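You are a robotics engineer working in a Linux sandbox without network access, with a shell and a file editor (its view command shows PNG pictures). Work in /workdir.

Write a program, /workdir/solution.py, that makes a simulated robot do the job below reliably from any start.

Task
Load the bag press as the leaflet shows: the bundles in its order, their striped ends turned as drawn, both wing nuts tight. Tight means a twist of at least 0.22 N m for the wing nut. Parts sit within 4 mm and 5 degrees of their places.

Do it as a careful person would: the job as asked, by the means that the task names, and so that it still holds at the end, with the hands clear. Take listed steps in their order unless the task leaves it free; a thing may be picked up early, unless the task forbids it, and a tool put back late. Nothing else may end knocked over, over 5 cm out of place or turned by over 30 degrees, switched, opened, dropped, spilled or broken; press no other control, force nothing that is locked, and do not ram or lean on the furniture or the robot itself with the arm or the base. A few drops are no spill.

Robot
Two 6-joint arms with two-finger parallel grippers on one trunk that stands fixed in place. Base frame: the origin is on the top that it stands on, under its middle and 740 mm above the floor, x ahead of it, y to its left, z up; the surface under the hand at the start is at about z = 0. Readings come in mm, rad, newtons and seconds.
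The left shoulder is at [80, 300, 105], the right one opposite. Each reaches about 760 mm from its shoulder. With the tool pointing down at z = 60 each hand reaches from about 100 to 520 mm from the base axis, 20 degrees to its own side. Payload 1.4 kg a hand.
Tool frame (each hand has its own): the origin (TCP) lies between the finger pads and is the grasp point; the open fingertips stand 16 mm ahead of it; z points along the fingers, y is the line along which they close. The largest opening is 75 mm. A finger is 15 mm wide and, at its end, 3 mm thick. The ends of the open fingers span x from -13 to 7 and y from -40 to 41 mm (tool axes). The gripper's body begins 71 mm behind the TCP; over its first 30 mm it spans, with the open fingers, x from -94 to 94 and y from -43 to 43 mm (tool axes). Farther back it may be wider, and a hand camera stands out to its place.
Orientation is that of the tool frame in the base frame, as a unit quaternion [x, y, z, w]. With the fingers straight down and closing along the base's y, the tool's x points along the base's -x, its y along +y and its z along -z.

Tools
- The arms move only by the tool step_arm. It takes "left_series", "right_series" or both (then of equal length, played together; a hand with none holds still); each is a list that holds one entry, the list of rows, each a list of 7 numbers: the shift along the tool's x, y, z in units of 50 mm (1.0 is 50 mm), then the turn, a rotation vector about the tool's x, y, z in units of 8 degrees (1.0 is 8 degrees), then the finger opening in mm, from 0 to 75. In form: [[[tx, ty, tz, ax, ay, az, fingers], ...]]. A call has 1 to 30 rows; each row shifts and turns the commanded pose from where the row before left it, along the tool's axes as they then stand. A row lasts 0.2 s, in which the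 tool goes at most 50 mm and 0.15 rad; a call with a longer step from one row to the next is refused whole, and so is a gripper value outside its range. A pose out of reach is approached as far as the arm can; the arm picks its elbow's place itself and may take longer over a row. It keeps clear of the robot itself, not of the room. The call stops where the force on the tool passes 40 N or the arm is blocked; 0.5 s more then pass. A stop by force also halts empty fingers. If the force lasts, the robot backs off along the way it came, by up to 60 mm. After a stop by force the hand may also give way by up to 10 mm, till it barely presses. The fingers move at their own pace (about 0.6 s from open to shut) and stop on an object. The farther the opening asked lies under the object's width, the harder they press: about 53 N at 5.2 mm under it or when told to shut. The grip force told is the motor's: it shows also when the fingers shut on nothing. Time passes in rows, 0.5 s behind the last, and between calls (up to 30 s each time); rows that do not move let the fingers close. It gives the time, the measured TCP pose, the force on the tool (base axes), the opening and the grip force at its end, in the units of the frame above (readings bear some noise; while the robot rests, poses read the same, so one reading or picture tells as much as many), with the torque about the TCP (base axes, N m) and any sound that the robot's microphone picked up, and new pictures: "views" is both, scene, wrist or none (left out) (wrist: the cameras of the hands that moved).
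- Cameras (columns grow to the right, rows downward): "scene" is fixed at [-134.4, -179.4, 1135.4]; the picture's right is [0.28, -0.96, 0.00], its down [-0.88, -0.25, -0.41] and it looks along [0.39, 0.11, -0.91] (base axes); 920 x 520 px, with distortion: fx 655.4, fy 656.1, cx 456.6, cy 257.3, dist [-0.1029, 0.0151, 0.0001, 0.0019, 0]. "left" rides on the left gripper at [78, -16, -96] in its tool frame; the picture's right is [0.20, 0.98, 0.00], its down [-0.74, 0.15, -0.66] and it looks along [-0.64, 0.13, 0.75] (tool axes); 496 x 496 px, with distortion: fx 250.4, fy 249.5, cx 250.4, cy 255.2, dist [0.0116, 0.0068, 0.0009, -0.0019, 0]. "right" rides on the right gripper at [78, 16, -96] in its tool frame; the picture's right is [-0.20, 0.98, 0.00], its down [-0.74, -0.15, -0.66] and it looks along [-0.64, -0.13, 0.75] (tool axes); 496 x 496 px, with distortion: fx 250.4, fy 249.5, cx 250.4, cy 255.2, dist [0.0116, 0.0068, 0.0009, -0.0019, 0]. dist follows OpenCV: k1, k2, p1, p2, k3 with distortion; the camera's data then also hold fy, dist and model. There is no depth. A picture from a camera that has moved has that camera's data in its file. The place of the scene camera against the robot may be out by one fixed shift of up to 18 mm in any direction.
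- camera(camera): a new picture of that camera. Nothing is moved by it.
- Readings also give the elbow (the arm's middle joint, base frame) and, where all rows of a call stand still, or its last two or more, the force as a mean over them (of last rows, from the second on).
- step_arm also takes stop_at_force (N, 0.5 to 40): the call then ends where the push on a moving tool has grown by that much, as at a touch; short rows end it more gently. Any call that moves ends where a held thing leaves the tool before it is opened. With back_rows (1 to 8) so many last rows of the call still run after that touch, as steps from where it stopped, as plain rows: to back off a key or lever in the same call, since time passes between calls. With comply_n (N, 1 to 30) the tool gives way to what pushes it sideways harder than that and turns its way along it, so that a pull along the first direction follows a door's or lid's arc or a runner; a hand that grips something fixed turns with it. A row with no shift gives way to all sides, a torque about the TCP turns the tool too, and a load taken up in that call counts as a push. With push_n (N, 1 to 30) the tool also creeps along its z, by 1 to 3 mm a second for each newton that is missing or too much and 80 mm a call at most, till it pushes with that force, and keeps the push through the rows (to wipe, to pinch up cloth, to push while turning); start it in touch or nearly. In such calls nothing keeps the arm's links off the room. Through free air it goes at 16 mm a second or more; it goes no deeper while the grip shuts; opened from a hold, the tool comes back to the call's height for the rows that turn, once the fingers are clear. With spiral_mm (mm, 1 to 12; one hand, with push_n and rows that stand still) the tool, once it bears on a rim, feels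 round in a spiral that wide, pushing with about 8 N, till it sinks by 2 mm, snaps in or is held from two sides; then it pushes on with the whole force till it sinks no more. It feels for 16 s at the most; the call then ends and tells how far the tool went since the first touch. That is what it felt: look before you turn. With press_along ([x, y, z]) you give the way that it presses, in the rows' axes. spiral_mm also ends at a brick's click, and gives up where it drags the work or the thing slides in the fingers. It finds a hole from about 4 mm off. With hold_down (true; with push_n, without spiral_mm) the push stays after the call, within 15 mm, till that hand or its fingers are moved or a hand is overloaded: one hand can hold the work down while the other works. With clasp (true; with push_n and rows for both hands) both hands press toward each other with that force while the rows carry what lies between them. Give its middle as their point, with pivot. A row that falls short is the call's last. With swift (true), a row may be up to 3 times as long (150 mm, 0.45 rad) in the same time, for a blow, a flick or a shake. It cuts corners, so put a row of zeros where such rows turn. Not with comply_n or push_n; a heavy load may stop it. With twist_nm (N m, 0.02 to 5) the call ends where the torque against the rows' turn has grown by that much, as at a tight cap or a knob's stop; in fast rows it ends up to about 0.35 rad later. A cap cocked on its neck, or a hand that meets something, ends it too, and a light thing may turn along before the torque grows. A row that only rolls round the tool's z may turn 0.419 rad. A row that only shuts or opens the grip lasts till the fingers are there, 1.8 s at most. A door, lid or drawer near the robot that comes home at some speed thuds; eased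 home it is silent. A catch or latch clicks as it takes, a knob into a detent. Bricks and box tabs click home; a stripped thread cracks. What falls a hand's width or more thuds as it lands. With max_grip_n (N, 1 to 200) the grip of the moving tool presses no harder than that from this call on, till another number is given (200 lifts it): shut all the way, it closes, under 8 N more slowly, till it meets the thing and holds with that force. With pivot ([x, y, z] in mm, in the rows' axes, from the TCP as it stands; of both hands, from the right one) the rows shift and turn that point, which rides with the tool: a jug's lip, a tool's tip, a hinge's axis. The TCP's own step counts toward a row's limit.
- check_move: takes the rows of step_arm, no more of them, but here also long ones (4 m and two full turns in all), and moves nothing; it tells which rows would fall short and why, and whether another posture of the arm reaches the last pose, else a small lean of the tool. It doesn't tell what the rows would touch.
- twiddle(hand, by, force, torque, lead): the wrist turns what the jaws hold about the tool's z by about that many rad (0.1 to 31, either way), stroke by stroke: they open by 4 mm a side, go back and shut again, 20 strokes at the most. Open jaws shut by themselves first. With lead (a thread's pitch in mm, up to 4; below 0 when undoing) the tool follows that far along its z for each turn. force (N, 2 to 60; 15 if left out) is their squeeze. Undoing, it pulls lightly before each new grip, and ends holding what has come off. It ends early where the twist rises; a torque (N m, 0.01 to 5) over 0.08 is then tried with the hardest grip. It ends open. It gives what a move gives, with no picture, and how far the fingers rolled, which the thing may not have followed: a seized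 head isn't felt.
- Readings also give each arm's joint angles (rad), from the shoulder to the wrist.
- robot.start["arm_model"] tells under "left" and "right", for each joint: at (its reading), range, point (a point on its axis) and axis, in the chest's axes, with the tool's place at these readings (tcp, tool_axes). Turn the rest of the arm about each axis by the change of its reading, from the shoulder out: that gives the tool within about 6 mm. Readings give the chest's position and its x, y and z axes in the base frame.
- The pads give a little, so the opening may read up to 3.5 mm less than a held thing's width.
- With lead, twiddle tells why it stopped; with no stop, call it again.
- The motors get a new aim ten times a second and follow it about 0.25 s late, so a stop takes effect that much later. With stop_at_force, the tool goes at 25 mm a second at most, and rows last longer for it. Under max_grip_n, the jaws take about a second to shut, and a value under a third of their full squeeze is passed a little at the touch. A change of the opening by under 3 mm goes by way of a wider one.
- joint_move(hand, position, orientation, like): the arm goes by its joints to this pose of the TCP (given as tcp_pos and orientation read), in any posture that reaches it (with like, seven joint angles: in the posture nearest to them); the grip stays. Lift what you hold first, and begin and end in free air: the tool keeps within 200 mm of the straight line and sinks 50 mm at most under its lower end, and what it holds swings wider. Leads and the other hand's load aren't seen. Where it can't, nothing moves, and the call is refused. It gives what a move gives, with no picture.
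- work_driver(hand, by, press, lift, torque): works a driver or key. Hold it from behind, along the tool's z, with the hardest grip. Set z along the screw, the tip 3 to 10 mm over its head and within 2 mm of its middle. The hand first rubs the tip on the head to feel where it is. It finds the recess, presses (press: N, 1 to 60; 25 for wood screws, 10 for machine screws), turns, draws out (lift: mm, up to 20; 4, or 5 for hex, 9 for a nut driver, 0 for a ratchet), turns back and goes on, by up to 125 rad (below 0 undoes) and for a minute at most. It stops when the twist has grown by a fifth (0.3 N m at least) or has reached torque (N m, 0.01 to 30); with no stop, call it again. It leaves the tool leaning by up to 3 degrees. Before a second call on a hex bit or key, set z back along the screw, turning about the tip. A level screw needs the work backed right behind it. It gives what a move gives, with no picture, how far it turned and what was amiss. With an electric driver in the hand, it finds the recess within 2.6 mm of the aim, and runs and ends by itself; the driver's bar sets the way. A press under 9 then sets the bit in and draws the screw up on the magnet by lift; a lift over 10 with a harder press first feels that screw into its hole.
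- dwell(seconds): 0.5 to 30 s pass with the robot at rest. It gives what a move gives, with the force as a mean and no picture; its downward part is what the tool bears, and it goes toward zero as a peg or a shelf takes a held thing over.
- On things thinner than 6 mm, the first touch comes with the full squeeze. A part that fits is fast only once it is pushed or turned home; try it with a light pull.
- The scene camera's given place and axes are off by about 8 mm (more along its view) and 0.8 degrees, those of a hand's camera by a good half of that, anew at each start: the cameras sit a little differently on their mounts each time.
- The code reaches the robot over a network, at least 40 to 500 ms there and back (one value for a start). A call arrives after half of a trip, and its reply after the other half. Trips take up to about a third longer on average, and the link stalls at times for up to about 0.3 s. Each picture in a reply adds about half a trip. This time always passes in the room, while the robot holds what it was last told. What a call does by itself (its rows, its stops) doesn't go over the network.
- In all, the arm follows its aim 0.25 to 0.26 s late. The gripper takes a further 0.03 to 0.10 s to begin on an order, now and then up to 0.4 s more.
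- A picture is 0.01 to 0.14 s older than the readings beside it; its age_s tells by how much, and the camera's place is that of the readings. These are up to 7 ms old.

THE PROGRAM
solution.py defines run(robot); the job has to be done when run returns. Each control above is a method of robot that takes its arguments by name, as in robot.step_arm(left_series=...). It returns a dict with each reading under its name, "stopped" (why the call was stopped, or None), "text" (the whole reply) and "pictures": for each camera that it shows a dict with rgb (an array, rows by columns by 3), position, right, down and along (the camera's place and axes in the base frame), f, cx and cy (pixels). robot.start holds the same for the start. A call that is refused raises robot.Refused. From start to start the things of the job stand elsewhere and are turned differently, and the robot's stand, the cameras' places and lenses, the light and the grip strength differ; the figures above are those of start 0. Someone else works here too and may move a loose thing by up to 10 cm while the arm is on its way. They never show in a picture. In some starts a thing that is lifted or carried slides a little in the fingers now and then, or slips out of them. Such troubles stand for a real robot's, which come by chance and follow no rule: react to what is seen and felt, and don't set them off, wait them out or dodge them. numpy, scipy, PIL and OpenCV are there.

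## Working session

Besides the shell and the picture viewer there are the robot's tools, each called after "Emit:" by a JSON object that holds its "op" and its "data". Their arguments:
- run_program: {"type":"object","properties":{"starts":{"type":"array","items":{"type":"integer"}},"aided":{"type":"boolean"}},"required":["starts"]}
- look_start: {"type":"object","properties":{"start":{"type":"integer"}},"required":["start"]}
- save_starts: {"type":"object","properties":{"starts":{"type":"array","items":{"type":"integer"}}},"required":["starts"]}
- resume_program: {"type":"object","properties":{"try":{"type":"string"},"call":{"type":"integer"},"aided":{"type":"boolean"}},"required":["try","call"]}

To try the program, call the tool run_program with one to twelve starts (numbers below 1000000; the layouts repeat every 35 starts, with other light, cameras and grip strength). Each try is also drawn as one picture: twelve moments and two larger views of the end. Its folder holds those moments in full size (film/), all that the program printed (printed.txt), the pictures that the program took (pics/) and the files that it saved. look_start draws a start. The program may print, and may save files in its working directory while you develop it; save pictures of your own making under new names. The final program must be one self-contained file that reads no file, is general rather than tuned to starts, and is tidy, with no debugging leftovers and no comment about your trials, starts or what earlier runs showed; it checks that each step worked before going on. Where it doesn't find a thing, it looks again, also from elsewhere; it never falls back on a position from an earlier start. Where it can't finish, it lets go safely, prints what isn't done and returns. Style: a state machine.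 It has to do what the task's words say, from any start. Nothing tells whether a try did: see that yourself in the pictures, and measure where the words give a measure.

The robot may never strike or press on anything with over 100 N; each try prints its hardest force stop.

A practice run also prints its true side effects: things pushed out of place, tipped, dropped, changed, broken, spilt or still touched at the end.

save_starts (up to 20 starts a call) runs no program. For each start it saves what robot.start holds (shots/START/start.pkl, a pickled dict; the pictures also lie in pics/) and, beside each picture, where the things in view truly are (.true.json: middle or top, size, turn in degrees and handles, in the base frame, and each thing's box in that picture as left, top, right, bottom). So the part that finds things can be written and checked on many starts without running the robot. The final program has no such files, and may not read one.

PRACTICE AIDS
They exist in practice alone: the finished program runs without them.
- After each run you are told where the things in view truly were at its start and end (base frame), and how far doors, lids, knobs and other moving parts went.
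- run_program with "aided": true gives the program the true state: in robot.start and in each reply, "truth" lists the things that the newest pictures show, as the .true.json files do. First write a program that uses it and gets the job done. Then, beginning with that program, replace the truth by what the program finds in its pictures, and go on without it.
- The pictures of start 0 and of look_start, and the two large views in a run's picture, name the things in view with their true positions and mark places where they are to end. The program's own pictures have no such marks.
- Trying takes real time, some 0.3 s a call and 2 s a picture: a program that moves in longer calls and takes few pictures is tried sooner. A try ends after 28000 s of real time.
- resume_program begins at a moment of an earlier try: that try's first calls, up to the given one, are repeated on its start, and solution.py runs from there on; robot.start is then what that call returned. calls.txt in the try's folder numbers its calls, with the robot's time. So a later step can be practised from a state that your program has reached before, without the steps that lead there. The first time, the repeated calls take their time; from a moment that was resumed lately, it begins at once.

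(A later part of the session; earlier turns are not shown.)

```bash
cd /workdir && cat src/a_geometry.py src/b_kinematics.py src/c_shapes.py
```

```text
import itertools

import cv2
import numpy as np
from scipy.sparse.csgraph import dijkstra
from scipy.spatial import ConvexHull
from scipy.spatial.transform import Rotation

# ------------------------------------------------------------------------------------------
# Geometry.  Lengths are in mm, angles in rad; a pose is a 4 x 4 matrix, or a stack of them.
# ------------------------------------------------------------------------------------------

DEG = np.pi / 180
UP = np.array([0., 0., 1.])


def shift(x=0., y=0., z=0.):
    x, y, z = np.broadcast_arrays(x, y, z)
    T = np.tile(np.eye(4), x.shape + (1, 1))
    T[..., :3, 3] = np.stack([x, y, z], -1)
    return T


def spin(axis, angle):
    """The turn about the x (0), y (1) or z (2) axis."""
    i, j = (axis + 1) % 3, (axis + 2) % 3
    T = np.tile(np.eye(4), np.shape(angle) + (1, 1))
    T[..., i, i] = T[..., j, j] = np.cos(angle)
    T[..., j, i] = np.sin(angle)
    T[..., i, j] = -np.sin(angle)
    return T


def flat(x, y, yaw, z=0.):
    return shift(x, y, z) @ spin(2, yaw)


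def pose(R, p):
    T = np.eye(4)
    T[:3, :3], T[:3, 3] = R, p
    return T


def twist(v):
    """The pose of a shift v[:3] and a rotation vector v[3:]."""
    return pose(cv2.Rodrigues(np.array(v[3:], float))[0], v[:3])


def untwist(T):
    return np.r_[T[:3, 3], Rotation.from_matrix(T[:3, :3]).as_rotvec()]


def inv(T):
    out = np.zeros_like(T)
    out[..., :3, :3] = np.swapaxes(T[..., :3, :3], -1, -2)
    out[..., :3, 3:] = -out[..., :3, :3] @ T[..., :3, 3:]
    out[..., 3, 3] = 1
    return out


def apply(T, points):
    return np.asarray(points, float) @ np.swapaxes(T[..., :3, :3], -1, -2) + (T[:3, 3] if T.ndim == 2 else T[..., None, :3, 3])


def norm(v):
    return np.linalg.norm(v, axis=-1)


def unit(v):
    return v / (norm(v)[..., None] + 1e-12)


def wrap(angle, period=2 * np.pi):
    return (angle + period / 2) % period - period / 2


def yaw_of(T):
    return np.arctan2(T[1, 0], T[0, 0])


def lean_of(T):
    return np.arccos(np.clip(T[2, 2], -1, 1))


def gap(A, B):
    """The distance and the angle between two poses."""
    v = untwist(inv(A) @ B)
    return norm(v[:3]), norm(v[3:])


def between(A, B, step, turn=0.1):
    """Poses along the straight way from A to B, without A."""
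    v = untwist(inv(A) @ B)
    n = int(max(norm(v[:3]) / step, norm(v[3:]) / turn)) + 1
    return np.array([A @ twist(v * k / n) for k in range(1, n + 1)])


def grid(*axes):
    return np.array(list(itertools.product(*axes)), float)


DOWN = spin(1, np.pi)


def aim(point, yaw, tilt=0., roll=0.):
    """The tool at point, facing yaw (away from its camera), its fingers tilted forward from straight down."""
    point = np.asarray(point, float)
    return flat(point[..., 0], point[..., 1], yaw, point[..., 2]) @ spin(1, -tilt) @ spin(0, roll) @ DOWN


from a_geometry import *
# ------------------------------------------------------------------------------------------
# The arms' kinematics, and a model of how the true hand and its camera differ from the readings.
# Joints: base yaw, shoulder, elbow, wrist pitch, wrist side, roll.
# ------------------------------------------------------------------------------------------

SIDES = ('left', 'right')
FOOT = {'left': flat(60., 300., 0.), 'right': flat(60., -300., 0.)}
CAMERA = {'left': twist([78.2, -16.3, -96.4, -0.5991, -0.4886, 1.3024]),
          'right': twist([78.3, 16.0, -95.6, -0.5146, -0.6307, 1.6906])}
SHOULDER, UPPER_ARM, FOREARM, WRIST, HAND, CRANK, ELBOW_BEND = (20., 105.), 264., 252.2, 74., 166.3, 44., 0.24
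JOINT_LOW = np.array([-2.58, -1.535, 0.45, -1.535, -1.535, -2.059])
JOINT_HIGH = np.array([2.58, 2.059, 3.054, 1.535, 1.535, 2.059])


def links(q):
    """The frames of shoulder, elbow, wrist, wrist side joint and tool, from the arm's foot."""
    q = np.moveaxis(q, -1, 0)
    shoulder = spin(2, q[0]) @ shift(SHOULDER[0], 0, SHOULDER[1]) @ spin(1, q[1])
    elbow = shoulder @ shift(z=UPPER_ARM) @ spin(1, q[2] - ELBOW_BEND)
    wrist = elbow @ shift(z=FOREARM) @ spin(1, q[3] + ELBOW_BEND)
    side = wrist @ shift(z=WRIST) @ spin(0, q[4])
    return shoulder, elbow, wrist, side, side @ spin(2, q[5]) @ shift(CRANK, 0, HAND)


def joints_for(T):
    """The joints that put the tool at T, from the arm's foot; NaN where T is out of reach."""
    W = (T @ [-CRANK, 0, -HAND, 1])[..., :3]
    yaw = np.arctan2(W[..., 1], W[..., 0])
    L = spin(2, -yaw) @ T
    pitch = np.arctan2(L[..., 0, 2], L[..., 2, 2]) % (2 * np.pi)
    side = -np.arcsin(np.clip(L[..., 1, 2], -1, 1))
    M = spin(0, -side) @ spin(1, -pitch) @ L
    r = norm(W[..., :2]) - SHOULDER[0] - WRIST * np.sin(pitch)
    h = W[..., 2] - SHOULDER[1] - WRIST * np.cos(pitch)
    c = (r * r + h * h - UPPER_ARM ** 2 - FOREARM ** 2) / (2 * UPPER_ARM * FOREARM)
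    elbow = np.arccos(np.where(abs(c) <= 1, c, np.nan))
    shoulder = np.arctan2(r, h) - np.arctan2(FOREARM * np.sin(elbow), UPPER_ARM + FOREARM * np.cos(elbow))
    elbow = elbow + ELBOW_BEND
    return np.stack([yaw, shoulder, elbow, pitch - shoulder - elbow, side, np.arctan2(M[..., 1, 0], M[..., 0, 0])], -1)


def slack(q):
    """How far the joints are from their nearest limit; negative beyond it or out of reach."""
    return np.nan_to_num(np.minimum(q - JOINT_LOW, JOINT_HIGH - q).min(-1), nan=-1.)


def sweep(change):
    """About how far a change of the joints moves the hand and what it holds."""
    return norm(change * [450, 450, 400, 280, 220, 150])


def weight_on_joints(q):
    """The arm's own weight as a torque on each joint, scaled to about one."""
    upper, fore, hand = q[..., 1], q[..., 1] + q[..., 2] - ELBOW_BEND, q[..., 1:4].sum(-1)
    wrist = np.sin(hand) * np.cos(q[..., 4])
    elbow = 2.3 * np.sin(fore) + 0.9 * wrist
    return np.stack([0 * hand, (3 * np.sin(upper) + elbow) / 5, elbow / 3, wrist, -np.cos(hand) * np.sin(q[..., 4]), 0 * hand], -1)


class ArmModel:
    """Errors of one arm: its foot's place, its joints' zeros, their sag under weight, its camera's mount,
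    and a small rest that holds only near the present posture."""
    SPREAD = np.r_[0, 2, 4, 0.01, 0.02, 0, [0.05] * 6, 0, [0.015] * 4, 0, [0.8] * 3, [0.006] * 3, [0.4] * 3, [0.0015] * 3]

    def __init__(self, side, errors):
        self.side, self.errors = side, errors
        self.foot = FOOT[side] @ twist(errors[:6])
        self.mount = twist(errors[18:24]) @ CAMERA[side]
        self.rest = twist(errors[24:])

    def bend(self, q):
        return self.errors[6:12] + self.errors[12:18] * weight_on_joints(q)

    def frames(self, q):
        *frames, tool = (self.foot @ T for T in links(q + self.bend(q)))
        return frames + [tool @ self.rest]

    def tool(self, q):
        return self.frames(q)[-1]

    def camera(self, q):
        return self.tool(q) @ self.mount

    def joints(self, T):
        q = true = joints_for(inv(self.foot) @ T @ inv(self.rest))
        for _ in range(2):
            q = true - self.bend(q)
        return q


def read_joints(reply, side):
    j, sign = reply[side + '_joint angles'], -1 if side == 'left' else 1
    q = np.array([sign * j[0], j[1], j[3], j[4], sign * (j[5] - np.pi / 2), sign * j[6]])
    fine = joints_for(inv(FOOT[side]) @ pose(links(q)[-1][:3, :3], reply[side + '_tcp_pos']))
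    return fine if abs(fine - q).max() < 0.01 else q


from b_kinematics import *
# ------------------------------------------------------------------------------------------
# Shapes, for finding things in pictures and for keeping clear of them.
# A part's frame lies in the middle of its underside, with x along its length.
# ------------------------------------------------------------------------------------------


class Solid:
    """A convex body: its face planes, and points along its edges with the two faces that meet there."""

    def __init__(self, corners, step=10., tones=0):
        hull = ConvexHull(corners)
        self.tones, self.corners, self.area = tones, hull.points[hull.vertices], hull.area
        self.planes = np.unique(hull.equations.round(5), axis=0)
        self.middle = (hull.min_bound + hull.max_bound) / 2
        self.radius = norm(self.corners - self.middle).max()
        rows = []
        for i, k in itertools.product(range(len(hull.simplices)), range(3)):
            j = hull.neighbors[i, k]
            a, b = hull.points[np.delete(hull.simplices[i], k)]
            one, other = hull.equations[[i, j], :3]
            if i < j and one @ other < 0.9999 and norm(b - a) > 0.5:
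                n = max(round(norm(b - a) / step), 1)
                along = (b - a) / n * np.sign(np.cross(one, other) @ (b - a))
                rows += [[a + (b - a) * (m + 0.5) / n, along, one, other] for m in range(n)]
        self.edge, self.along, self.face_a, self.face_b = np.swapaxes(rows, 0, 1)
        self.points = np.vstack([self.corners, self.edge])

    def distance(self, points):
        return (self.planes[:, :3] @ points.reshape(-1, 3).T + self.planes[:, 3:]).max(0).reshape(points.shape[:-1])

    def outline(self, eye):
        """Points and directions of the edges that bound the body as seen from eye."""
        a, b = (((eye - self.edge) * face).sum(1) > 0 for face in (self.face_a, self.face_b))
        return self.edge[a != b], (self.along * np.where(a, 1, -1)[:, None])[a != b]

    def hides(self, eye, points, margin=-0.3):
        """Which points lie behind or inside the body, grown by margin."""
        outside = self.planes[:, :3] @ eye + self.planes[:, 3] - margin
        rate = (points - eye) @ self.planes[:, :3].T
        at = -outside / np.where(abs(rate) < 1e-9, 1e-9, rate)
        return np.where(rate < 0, at, 0).max(1).clip(0) < np.where(rate >= 0, at, 1).min(1).clip(max=1)


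def box(x, y, z, step=10., tones=0):
    return Solid(grid(x, y, z), step, tones)


def prism(outline, z, step=10., tones=0):
    return Solid([[*p, h] for p in outline for h in z], step, tones)


def circle(radius, x=0., n=24):
    a = np.arange(n) * 2 * np.pi / n
    return np.c_[x + radius * np.cos(a), radius * np.sin(a)]


def pair(half):
    return -half, half


ROD_X, ROD_TOP, ROD_RADIUS, PRESS_TOP = 115., 176., 5., 30.
NUT_START, NUT_HOME, LEAD = 172., 163., 1.5
HEIGHT = {'bundle': 20., 'board': 9., 'beam': 18., 'sleeve': 30., 'washer': 8., 'nut': 26.}
WIDTH = {'bundle': 52., 'board': 54., 'beam': 54., 'sleeve': 22., 'washer': 34., 'nut': 21.}
LENGTH = {'bundle': 180., 'board': 270., 'beam': 280., 'sleeve': 22., 'washer': 34., 'nut': 54.}

BULK = {kind: [box(pair(LENGTH[kind] / 2), pair(WIDTH[kind] / 2), (0, HEIGHT[kind]))] for kind in HEIGHT}
BULK.update({kind: [prism(circle(WIDTH[kind] / 2 + 0.5, n=8), (0, HEIGHT[kind]))] for kind in ('sleeve', 'washer')})
BULK['press'] = [box(pair(145), pair(45), (0, PRESS_TOP)), box(pair(165), pair(12), (0, 6))]
BULK['press'] += [prism(circle(ROD_RADIUS + 0.5, x, 6), (PRESS_TOP, ROD_TOP)) for x in pair(ROD_X)]
BULK['ream'] = [box(pair(150), pair(100), (0, 30), 20)]
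BULK['leaflet'] = [Solid([[x, y, z] for y in pair(211) for x, z in ((-1, 0), (195, 0), (147, 267), (160, 267))], 20)]

TRUNK = [(np.eye(4), solid) for solid in (
    prism(circle(52, n=12), (0, 50), 20), prism(circle(36, n=8), (50, 105), 20),
    Solid([[*p, z] for x, z in ((0, 105), (-100, 700)) for p in circle(22, x, 6)], 20))]
TRUNK += [(FOOT[side], solid) for side in SIDES
          for solid in (box(pair(46), pair(110), (-10, 32), 20), prism(circle(46, n=8), (0, 140), 20))]
LINK_BULK = [box(pair(36), pair(42), (-35, 300), 30), box((-75, 36), pair(38), (-35, 285), 30),
             box((-106, 36), pair(33), (-10, 106), 20)]


def hand_bulk(side):
    y = CAMERA[side][1, 3]
    lens = apply(pose(CAMERA[side][:3, :3], [85, y, -110]), grid(*[pair(12.5)] * 3))
    stalk = np.vstack([[x, u, z] + grid([0], pair(5), pair(5)) for x, u, z in ((-14, 0, -123), (80, y, -112))])
    return [box((-96, 7), pair(48), (-84, -58)), box((-100, -70), pair(15), (-108, -84)),
            prism(circle(33, -CRANK, 6), (-200, -84), 20), Solid(lens), Solid(stalk)]


def mirrored(corners):
    """A left finger's body and its mirror image, each with the way that it slides to open."""
    return [(sign, Solid(np.array(corners) * [1, sign, 1])) for sign in (1, -1)]


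FINGER_EDGE = np.array([(7, 13.3, -25), (7, 7.4, -10.5), (7, 2.7, 16), (7, 0, 16), (-5.2, 0, 16), (-29, 0, -15)])
HAND_BULK = {side: hand_bulk(side) for side in SIDES}
FINGER_BULK = mirrored([(7, 0, 16), (-6, 0, 16), (7, 3.5, 16), (-6, 3.5, 16), (7, 0, -42), (-95, 0, -42), (7, 22, -42), (-95, 14, -42)])
FINGER_BULK += mirrored([(x, y, z) for x, y in ((7, 0), (7, 35), (-95, 0), (-95, 27)) for z in (-66, -39)])


def body_of(side, frames, opening):
    """The poses and solids of an arm's links, hand and fingers."""
    tool = frames[-1]
    return (list(zip(frames, LINK_BULK)) + [(tool, solid) for solid in HAND_BULK[side]]
            + [(tool @ shift(y=sign * opening / 2), solid) for sign, solid in FINGER_BULK])


def separation(T, solid, U, other, limit):
    """The gaps between a solid at the poses T and another at U, where they are under limit."""
    M = inv(U) @ T
    gaps = np.full(len(M), float(limit))
    near = other.distance(apply(M, solid.middle[None])[:, 0]) < solid.radius + limit
    if near.any():
        near[near] = solid.distance(apply(inv(M[near]), other.middle[None])[:, 0]) < other.radius + limit
    if near.any():
        gaps[near] = np.minimum(other.distance(apply(M[near], solid.points)).min(1),
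                                solid.distance(apply(inv(M[near]), other.points)).min(1)).clip(max=limit)
    return gaps


TONES = {'table': [(-.18, -.13, 100), (-.2, -.14, 72)], 'grey': [(.02, -.02, 180), (0., -.01, 105)],
         'black': [(-.01, -.02, 65), (-.07, -.05, 50), (-.17, -.14, 36), (0., -.05, 25)], 'pine': [(.21, -.37, 145), (.2, -.44, 110)],
         'oak': [(.32, -.3, 90), (.22, -.3, 48), (.36, -.4, 70)], 'orange': [(.58, -.77, 115), (.48, -.62, 130)],
         'purple': [(.35, .6, 105), (.22, .36, 130)], 'pink': [(.44, .15, 145), (.3, .1, 165)],
         'brass': [(.15, -.6, 90), (.02, -.55, 55), (.12, -.9, 60), (.2, -.75, 130)]}
TONE = {name: 1 << k for k, name in enumerate([*TONES, 'darker', 'shiny'])}
COLOURS = ('orange', 'purple', 'pink')
WOOD, PLAIN = TONE['pine'] | TONE['oak'], TONE['grey'] | TONE['black']


def on_leaflet(places):
    """Points of the leaning sheet, from how far they lie to the right of its middle and up from its lower edge."""
    return np.asarray(places) @ [[0, -1, 0], [np.cos(60 * DEG), 0, np.sin(60 * DEG)]]


def looks(kind, colour):
    """The coloured solids that make up a thing's picture."""
    def hole(radius, x=0., z=HEIGHT.get(kind)):
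        return prism(circle(radius, x, 16), (z - 0.02, z), tones=TONE['darker'])

    if kind == 'bundle':
        flap = [(x, y) for x, half in ((-17.5, 26), (-74, 26), (-90, 10)) for y in pair(half)]
        return [box(pair(17.5), pair(26), (0, 20), 6, TONE[colour]), box((65, 77), pair(25.5), (19.98, 20), 6, TONE[colour]),
                box((17.5, 90), pair(26), (0, 20), 6, PLAIN), prism(flap, (0, 20), 6, PLAIN)]
    if kind in ('board', 'beam'):
        return [Solid(BULK[kind][0].corners, 6, TONE['pine' if kind == 'board' else 'oak']), hole(6, ROD_X), hole(6, -ROD_X)]
    if kind == 'sleeve':
        return [prism(circle(11), (0, 30), 3, TONE['black'] | TONE['darker'])]
    if kind == 'washer':
        return [prism(circle(16.9), (7.98, 8), 3, PLAIN | TONE['shiny']), hole(5.5)]
    if kind == 'nut':
        wing = [(9, 2), (19, 5), (24, 10), (27, 17), (26, 22), (24, 26), (17, 24), (9, 12)]
        return [prism(circle(10.5), (0, 13), 3, TONE['brass'])] + [
            Solid([(sign * x, y, z) for x, z in wing for y in pair(2.5)], 3, TONE['brass']) for sign in (1, -1)]
    if kind == 'press':
        base = [grid(pair(145 - bevel), pair(45 - bevel), [z]) for bevel, z in ((2, 0), (0, 2), (0, 27), (3, PRESS_TOP))]
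        return [Solid(np.vstack(base), 8, TONE['oak'])] + [
            Solid([[*p, z] for less, z in ((0, PRESS_TOP), (0, ROD_TOP - 1), (1, ROD_TOP)) for p in circle(ROD_RADIUS - less, x)], 6, PLAIN)
            for x in pair(ROD_X)]
    if kind == 'leaflet':
        base = [(-197, 216), (-185, 229), (-109, 216), (-109, 208), (-118, 196), (-197, 210)]
        layers = (base, 0.1, WOOD), (grid((112, 192), (35, 60)), 0.1, WOOD), (grid(pair(211), (0, 303)), 2, TONE['grey'])
        return [Solid(np.vstack([on_leaflet(outline) + [x, 0, 0] for x in (0, depth)]), 12, tones) for outline, depth, tones in layers]
    return [box(x, pair(100), (0, 30), 15, tones) for x, tones in ((pair(20), WOOD), ((20, 150), PLAIN), ((-150, -20), PLAIN))]


class Thing:
    """Something on the table.  Its pose is None while it is not known where it is; its last place is then still avoided."""

    def __init__(self, kind, colour=None):
        self.kind, self.colour, self.looks = kind, colour, looks(kind, colour)
        self.pose = self.last_pose = self.hand = self.hold = None
        self.fitted, self.round, self.long = kind == 'press', kind in ('sleeve', 'washer'), kind in ('bundle', 'board', 'beam')
        self.edge_noise = 3. if kind in ('leaflet', 'ream') else 0.6

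    def __str__(self):
        return f'{self.colour} {self.kind}' if self.colour else self.kind

    def lose(self):
        self.last_pose = self.last_pose if self.pose is None else self.pose
        self.pose = self.hand = None

    def bulk(self):
        place = self.last_pose if self.pose is None else self.pose
        return [] if place is None else [(place, solid) for solid in BULK[self.kind]]
```

```bash
cd /workdir && cat src/d_pictures.py src/e_world.py
```

```text
from c_shapes import *
# ------------------------------------------------------------------------------------------
# Pictures.  Each pixel gets one of TONES by its log(red / green), log(blue / green) and brightness.
# ------------------------------------------------------------------------------------------

TABLE_RGB = np.float32([95, 115, 101])


def chroma(rgb, blur):
    smooth = cv2.GaussianBlur(rgb, (0, 0), blur) + 2
    return np.log(smooth[..., 0] / smooth[..., 1]), np.log(smooth[..., 2] / smooth[..., 1]), smooth.mean(2)


class Shot:
    """One picture, balanced on the table's green, with the arms' readings beside it."""

    def __init__(self, picture, camera, reply):
        self.camera, self.dist = camera, np.array(picture['dist'], float)
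        self.focal, self.centre = np.array([picture['f'], picture['fy']]), np.array([picture['cx'], picture['cy']])
        axes = np.array([picture['right'], picture['down'], picture['along']]).T
        self.given = pose(Rotation.from_matrix(axes).as_matrix(), picture['position'])
        self.joints = {side: read_joints(reply, side) for side in SIDES}
        self.opening = {side: reply[side + '_gripper_width'] for side in SIDES}
        rgb = np.float32(picture['rgb'])
        red, blue, light = chroma(rgb, 1.)
        green = (red + blue < -0.22) & (red < -0.07) & (blue > -0.4) & (light > 30)
        self.rgb = rgb * (TABLE_RGB / np.median(rgb[green], 0)) if green.sum() > 500 else rgb
        self.size = np.array(rgb.shape[1::-1])
        red, blue, light = chroma(self.rgb, 0.8)
        light = np.log(light)
        misfit = [np.min([(red - a) ** 2 + 0.5 * (blue - b) ** 2 + 0.03 * (light - np.float32(np.log(c))) ** 2 for a, b, c in samples], 0)
                  for samples in TONES.values()]
        self.tones = (1 << np.argmin(misfit, 0)).astype(np.uint16)
        self.tones[[0, -1]] = self.tones[:, [0, -1]] = 0

    def project(self, points):
        """Pixels of points given in the camera's frame."""
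        x, y = (np.clip(points[..., k] / points[..., 2].clip(1e-3), -1.3, 1.3) for k in (0, 1))
        k1, k2, p1, p2, k3 = self.dist
        r = x * x + y * y
        scale = 1 + r * (k1 + r * (k2 + r * k3)) + 2 * (p1 * y + p2 * x)
        return np.stack([x * scale + p2 * r, y * scale + p1 * r], -1) * self.focal + self.centre

    def rays(self, pixels):
        flat_pixels = cv2.undistortPoints(((pixels - self.centre) / self.focal)[:, None], np.eye(3), self.dist)[:, 0]
        return np.c_[flat_pixels, np.ones(len(pixels))]

    def shows(self, points, border=5):
        pixels = self.project(points)
        return (points[..., 2] > 15) & (pixels > border).all(-1) & (pixels < self.size - border - 1).all(-1)

    def tone(self, pixels):
        """The tones at pixels; 0 outside the picture."""
        index = (pixels + 0.5).astype(int).clip(0, self.size - 1)
        return self.tones[index[..., 1], index[..., 0]]

    def colour(self, pixels):
        return cv2.remap(self.rgb, np.float32(pixels), None, cv2.INTER_LINEAR, borderMode=cv2.BORDER_REPLICATE)

    def find_edges(self, pixels, normals, tones, reach):
        """How far out along each normal lies an edge with the given tones on its inner side; NaN for none."""
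        steps = int(2 * min(2.5 * reach.max(), 30)) + 4
        offsets = np.arange(-steps, steps + 1) / 2
        line = pixels[:, None] + offsets[:, None] * normals[:, None]
        aside = normals[:, None, ::-1] * [1, -1]
        profile = sum(self.colour(line + k * aside) for k in (-1, 0, 1)) / 3
        contrast = norm(profile[:, 6:-2] - profile[:, 2:-6])
        seen, light, tones = self.tone(line), profile.sum(2), tones[:, None]
        inner, outer = seen[:, :-8], seen[:, 8:]
        darker = light[:, :-8] < 0.8 * light[:, 8:]
        fits = (inner & np.where(tones & WOOD, WOOD | TONE['brass'], tones) > 0) & (outer & tones == 0)
        fits |= (tones & TONE['darker'] > 0) & darker & ((inner & tones > 0) | (tones == TONE['darker']))
        fits |= (tones & TONE['shiny'] > 0) & (inner != TONE['table']) & (light[:, :-8] > light[:, 8:])
        fits &= (inner > 0) & (outer > 0) & (contrast > 10) & (abs(offsets[4:-4]) < 2.5 * reach[:, None])
        merit = (fits * np.minimum(contrast, 50) * np.exp(-0.5 * (offsets[4:-4] / reach[:, None]) ** 2))[:, 1:-1]
        before, here, after = contrast[:, :-2], contrast[:, 1:-1], contrast[:, 2:]
        merit *= (here >= before) & (here >= after)
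        best = np.arange(len(pixels)), merit.argmax(1)
        fine = 0.25 * (before - after)[best] / np.minimum((before - 2 * here + after)[best], -1e-6)
        return np.where(merit[best] > 0, offsets[5:-5][best[1]] + fine, np.nan)


from d_pictures import *
# ------------------------------------------------------------------------------------------
# The world: one estimate of the arms' errors, the scene camera's place and the things' poses,
# improved by each picture as in a Kalman filter.
# ------------------------------------------------------------------------------------------

BLOCK = {'left': slice(0, 30), 'right': slice(30, 60), 'scene': slice(60, 66)}
ERRORS = np.r_[ArmModel.SPREAD, ArmModel.SPREAD, 14, 14, 18, [0.014] * 3]
ON_TABLE = np.array([100, 100, 0.03, 0.0002, 0.0002, 0.25])


def climb(score, start, spread, rounds, tries=300):
    """A random search from start for the best score; spread is a matrix that scales the steps."""
    rng = np.random.default_rng(0)
    for k in range(rounds):
        samples = np.vstack([start, start + 0.6 ** k * rng.normal(size=(tries, len(spread))) @ spread])
        start = samples[score(samples).argmax()]
    return start


class Sighting:
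    """How a thing showed: the length of outline in view, in pixels, the share of it that was found,
    and the share where the table showed instead."""

    def __init__(self, length=0., found=0., bare=0.):
        self.length, self.found, self.bare = length, found, bare
        self.confirmed = bool(length > 20 and found > 0.5 and bare < 0.12)
        self.refuted = bool(length > 20 and bare > 0.2)


class World:
    def __init__(self):
        self.press, self.leaflet, self.parts = Thing('press'), Thing('leaflet'), [Thing('bundle', colour) for colour in COLOURS]
        self.parts += [Thing(kind) for kind in ('board', 'board', 'beam', 'nut', 'nut', 'washer', 'washer', 'sleeve', 'sleeve')]
        self.things = [self.press] + self.parts[:6] + [self.leaflet, Thing('ream')] + self.parts[6:]
        self.block = {thing: slice(66 + 6 * k, 72 + 6 * k) for k, thing in enumerate(self.things)}
        self.errors, self.joints = np.zeros(66), {}
        self.cov = np.diag(np.r_[ERRORS, np.zeros(6 * len(self.things))] ** 2)

    def doubt(self, thing, spread):
        """Allow that the thing has shifted and turned by about spread, along its own axes."""
        block = self.block[thing]
        self.cov[block, block] += np.diag(np.square(spread) * [1, 1, 1, 1, 1, not thing.round])

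    def place(self, thing, where, spread, hand=None):
        """Take the thing to be at where, give or take spread; with hand, it rides along with that hand."""
        thing.pose, thing.hand = where, hand
        thing.hold = inv(where) @ self.model(hand).tool(self.joints[hand]) if hand else None
        self.cov[self.block[thing]] = self.cov[:, self.block[thing]] = 0
        self.doubt(thing, spread)

    def turn_round(self, thing):
        """Describe a thing that looks the same from both ends from its other end."""
        change = np.zeros(len(self.cov))
        change[self.block[thing]][5] = np.pi
        self.accept(change, self.cov)

    def model(self, side, change=np.zeros(66)):
        return ArmModel(side, (self.errors + change[:66])[BLOCK[side]])

    def follow(self, joints):
        """Take note of the arms' postures."""
        for side, q in joints.items():
            rest, kept = slice(BLOCK[side].stop - 6, BLOCK[side].stop), np.exp(-sweep(q - self.joints.get(side, q)) / 120)
            self.errors[rest] *= kept
            self.cov[rest] *= kept
            self.cov[:, rest] *= kept
            self.cov[rest, rest] += np.diag(ERRORS[rest] ** 2) * (1 - kept ** 2)
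            self.joints[side] = q
        for thing in self.things:
            if thing.hand:
                thing.pose = self.model(thing.hand).tool(self.joints[thing.hand]) @ inv(thing.hold)

    def find_mount(self, shots):
        """Learn where a hand's camera sits from where the open fingers show in its pictures."""
        shot, side = shots[0], shots[0].camera
        corners = FINGER_EDGE + [0, shot.opening[side] / 2, 0]
        edges = np.concatenate([np.linspace(corners[:-1], corners[1:], 13) * [1, sign, 1] for sign in (1, -1)], 1)

        def pixels(points, shifts):
            return shot.project(apply(inv(shift(*shifts.T) @ CAMERA[side]), points.reshape(-1, 3)))

        def score(shifts):
            at = pixels(edges[1::2], shifts)
            return sum(np.sqrt(norm(each.colour(at + k * normals) - each.colour(at - k * normals))).clip(max=7).sum(1)
                       for each in shots for k in (1, 3))

        normals = unit(pixels(edges[2::2], np.zeros(3)) - pixels(edges[1::2], np.zeros(3)))[:, ::-1] * [-1, 1]
        rough = climb(score, np.zeros(3), 5 * np.eye(3), 4, 1000)
        self.errors[BLOCK[side]][18:21] = climb(score, rough, np.diag([0.8, 0.8, 3]) @ CAMERA[side][:3, :3].T, 6)

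    def camera(self, shot, change=np.zeros(66)):
        if shot.camera == 'scene':
            return shot.given @ twist((self.errors + change[:66])[BLOCK['scene']])
        return self.model(shot.camera, change).camera(shot.joints[shot.camera])

    def in_view(self, shot, things, change):
        """The things' poses in the camera's frame, were the estimate changed by change."""
        places = [self.model(thing.hand, change).tool(shot.joints[thing.hand]) @ inv(thing.hold) if thing.hand else thing.pose
                  for thing in things]
        return inv(self.camera(shot, change)) @ np.array([T @ twist(change[self.block[thing]]) for thing, T in zip(things, places)])

    def slopes(self, shot, things, change):
        """How each pose of in_view twists with each element of change."""
        slopes = np.zeros((len(things), 6, len(change)))
        back = inv(self.in_view(shot, things, change))
        for name in {shot.camera} | {thing.hand for thing in things if thing.hand}:
            for k in range(66)[BLOCK[name]]:
                D = back @ self.in_view(shot, things, change + 1e-5 * (np.arange(len(change)) == k)) * 1e5
                slopes[..., k] = D[:, [0, 1, 2, 2, 0, 1], [3, 3, 3, 1, 2, 0]]
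        for slope, thing in zip(slopes, things):
            slope[:, self.block[thing]] = np.kron(np.eye(2), twist(change[self.block[thing]])[:3, :3].T)
        return slopes

    def hidden(self, shot, points, change=None):
        """Which points, in the camera's frame, lie behind the robot or behind a thing."""
        known = [thing for thing in self.things if thing.pose is not None]
        change = np.zeros(len(self.cov)) if change is None else change
        robot = TRUNK + [item for side in SIDES for item in
                         body_of(side, self.model(side, change).frames(shot.joints[side]), shot.opening[side])]
        back = inv(self.camera(shot, change))
        screens = [(back @ T, solid, 0.012) for T, solid in robot]
        screens += [(M, solid, 0.) for thing, M in zip(known, self.in_view(shot, known, change) if known else []) for solid in thing.looks]
        hidden, rays = ~shot.shows(points), unit(points)
        for M, solid, blur in screens:
            middle, back = apply(M, solid.middle), inv(M)
            margin = blur * norm(middle) - 0.3
            near = ~hidden & (norm(np.cross(rays, middle)) < solid.radius + margin)
            if near.any() and solid.distance(back[:3, 3]) > 12:
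                hidden[near] = solid.hides(back[:3, 3], apply(back, points[near]), margin)
        return hidden

    def outlines(self, shot, things, change):
        """The edge points of things that should show: owner, point, direction and tones of each."""
        poses = self.in_view(shot, things, change)
        pieces = [(k, *solid.outline(eye), solid.tones) for k, eye in enumerate(inv(poses)[:, :3, 3]) for solid in things[k].looks]
        owner, tones = (np.concatenate([[piece[i]] * len(piece[1]) for piece in pieces]).astype(int) for i in (0, 3))
        points, along = (np.vstack([piece[i] for piece in pieces]) for i in (1, 2))
        shown = ~self.hidden(shot, apply(poses[owner], points[:, None])[:, 0], change)
        return owner[shown], points[shown], along[shown], tones[shown]

    def fit(self, shot, things, within=np.inf):
        """The change that brings the things' outlines onto the picture's edges, what is then left of the doubt,
        and how each thing showed."""
        n = len(self.cov)
        change, narrowing = np.zeros(n), 1.
        for turn in range(7):
            if turn in (0, 1) and (turn == 0 or far):
                owner, points, along, tones = self.outlines(shot, things, change)
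                if len(owner) < 5:
                    return np.zeros(n), self.cov, [Sighting()] * len(things)
                slopes = self.slopes(shot, things, change)[owner]
            poses = self.in_view(shot, things, change)[owner]
            nudged = apply(poses, points[:, None] + 0.01 * np.vstack([np.zeros(3), np.eye(3)]))
            pixels = shot.project(nudged)
            pixels, flow = pixels[:, 0], 100 * (pixels[:, 1:] - pixels[:, :1])
            tangents = np.einsum('nk,nkj->nj', along, flow)
            normals = unit(tangents)[:, ::-1] * [-1, 1]
            pulls = np.einsum('nkj,nj->nk', flow, normals)
            J = np.einsum('nk,nkj->nj', np.c_[pulls, np.cross(points, pulls)], slopes)
            doubt = np.sqrt(((J @ self.cov) * J).sum(1).clip(0, within ** 2))
            if turn == 0:
                far = np.median(doubt) > 10
                if far:
                    change, narrowing = self.search(shot, pixels, flow, points, normals, tones, slopes), 0.4
                    continue
            reach = np.clip(1.5 * doubt, 1.5, 14) * narrowing + 0.8
            offsets = shot.find_edges(pixels, normals, tones, reach)
            weight = np.minimum(norm(tangents) / 6, 1) * np.isfinite(offsets)
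            weight /= np.array([thing.edge_noise for thing in things])[owner] ** 2 * (1 + np.bincount(owner, weight)[owner] / 40)
            wanted = np.nan_to_num(offsets) + J @ change
            misfit = np.nan_to_num(offsets)
            for scale in (reach, reach / 2, reach / 2):
                weighted = J.T * (weight / (1 + (misfit / scale) ** 2))
                cov = np.linalg.solve(np.eye(n) + self.cov @ weighted @ J, self.cov)
                change = cov @ weighted @ wanted
                misfit = wanted - J @ change
            narrowing *= 0.5
            if reach.max() < 1.6:
                break
        length = norm(tangents).clip(max=12) * (tones != TONE['darker'])
        found, bare = np.isfinite(offsets) & (abs(misfit) < 1.2), shot.tone(pixels - 2 * normals) == TONE['table']
        sums = [np.bincount(owner, length * share, len(things)) for share in (1, found, bare & ~found)]
        return change, (cov + cov.T) / 2, [Sighting(total, a / (total + 1e-9), b / (total + 1e-9)) for total, a, b in zip(*sums)]

    def search(self, shot, pixels, flow, points, normals, tones, slopes):
        """A rough change that lays the outlines on the right tones, however far off they are."""
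        few = np.flatnonzero(tones != TONE['darker'])[::len(tones) // 300 + 1]
        moves = np.einsum('nkj,nki->inj', np.concatenate([flow, np.cross(points[:, :, None], flow, axis=1)], 1)[few], slopes[few])

        def score(changes):
            at = pixels[few] + np.tensordot(changes, moves, 1)
            inner, outer = (shot.tone(at + k * normals[few]) for k in (-4, 4))
            return ((inner & tones[few] > 0) * (1. + (outer == TONE['table'])) - (inner == TONE['table'])).sum(1)

        variances, axes = np.linalg.eigh(self.cov)
        return climb(score, np.zeros(len(self.cov)), (axes * np.sqrt(variances.clip(0))).T, 6, 1500)

    def accept(self, change, cov):
        turn = np.eye(len(cov))
        for thing, block in self.block.items():
            step = twist(change[block])
            turn[block, block] = np.kron(np.eye(2), step[:3, :3].T)
            if thing.hand:
                thing.hold = inv(step) @ thing.hold
            elif thing.pose is not None:
                thing.pose = thing.pose @ step
        self.errors, self.cov = self.errors + change[:66], turn @ cov @ turn.T
        self.follow(self.joints)

    def see(self, shot, things=None):
        """Learn from a picture.  Returns how each thing showed; those that it refutes teach nothing."""
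        self.follow(shot.joints)
        things = [thing for thing in things or self.things if thing.pose is not None]
        sightings = dict.fromkeys(self.things, Sighting())
        while things:
            change, cov, results = self.fit(shot, things)
            sightings.update(zip(things, results))
            if not any(result.refuted for result in results):
                self.accept(change, cov)
                break
            things = [thing for thing in things if not sightings[thing].refuted]
        return sightings

    def guesses(self, shot, thing):
        """Poses on the table where the picture's tones look like the thing, each with its merit."""
        rng = np.random.default_rng(0)
        camera, solids = self.camera(shot), [solid for solid in thing.looks if solid.tones != TONE['darker']]
        back, eye, each = inv(camera), camera[:3, 3], 48 // len(solids)
        _, blobs, stats, _ = cv2.connectedComponentsWithStats(np.uint8(shot.tones.T & solids[0].tones > 0))
        sizes = stats[blobs, cv2.CC_STAT_AREA]
        pixels = np.argwhere((blobs > 0) & (sizes > 20) & (rng.random(sizes.shape) < 400 / sizes))
        if len(pixels) < 8:
            return []
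        rays = shot.rays(pixels) @ camera[:3, :3].T
        rays = rays / -rays[:, 2:].clip(max=-0.01)
        rays = rays[~self.hidden(shot, apply(back, eye + rays * eye[2]))]
        if len(rays) < 8:
            return []
        inner = np.vstack([solid.middle + rng.uniform(0.55, 0.95, (each, 1)) * (np.resize(rng.permutation(solid.edge), (each, 3)) - solid.middle)
                           for solid in solids])
        tones, rim = np.repeat([solid.tones for solid in solids], each), BULK[thing.kind][0]
        telling, area = np.where(tones & PLAIN, 0.25, 1.), np.repeat([solid.area for solid in solids], each)
        outer = rng.permutation(rim.edge + 7 * unit((rim.face_a + rim.face_b) * [1, 1, 0]))[:32]

        def score(places):
            poses = back @ flat(*places.T)
            inside, around = (shot.tone(shot.project(apply(poses, points))) for points in (inner, outer))
            return ((inside & tones > 0) @ telling / telling.sum() * (1 + 0.7 * (around == TONE['table']).mean(1))
                    - 1.5 * (inside == TONE['table']) @ area / area.sum() - 0.3 * (around & solids[0].tones > 0).mean(1))

        rays, yaws = rng.choice(rays, 12000), rng.uniform(-np.pi, np.pi, 12000)
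        within = apply(spin(2, yaws), rng.choice(inner[:each], (len(yaws), 1)))[:, 0]
        places = np.c_[(eye + rays * (eye[2] - within[:, 2:]) - within)[:, :2], yaws]
        places = places[(norm(places[:, :2] - [300, 0]) < 750) & (places[:, 0] > 0)]
        places, best = places[np.argsort(-score(places))], []
        spread = np.diag([rim.radius / 12 + 2] * 2 + [15 / (rim.radius + 30)])
        while len(places) and len(best) < 5:
            ends = np.array([climb(score, places[0] + [0, 0, turn], spread, 4, 200) for turn in (0, np.pi)])
            best.append(ends[score(ends).argmax()])
            places = places[norm(places[:, :2] - places[0, :2]) > rim.radius / 4 + 15]
        merits = score(np.array(best)) if best else []
        return [(merit, flat(*place)) for merit, place in zip(merits, best) if merit > (1.45 if tones[0] & PLAIN else 0.8)]

    def find(self, shots, thing):
        """Look for a thing whose place is not known.  Returns whether the pictures show it."""
        guesses = [(merit, place, shot) for shot in shots for merit, place in self.guesses(shot, thing)]
        for _, place, shot in sorted(guesses, key=lambda guess: -guess[0])[:8]:
            if any(solid.distance(apply(inv(T) @ place, thing.looks[0].middle)) < 3
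                   for rest in self.things if rest.pose is not None for T, solid in rest.bulk()):
                continue
            self.follow(shot.joints)
            self.place(thing, place, ON_TABLE)
            change, cov, (sighting,) = self.fit(shot, [thing], within=3.)
            if sighting.confirmed:
                self.accept(change, cov)
                votes = [self.see(another, [thing])[thing] for another in shots if another is not shot]
                if sum(vote.refuted - vote.confirmed for vote in votes) < 1:
                    return True
            thing.pose = None
        return False
```

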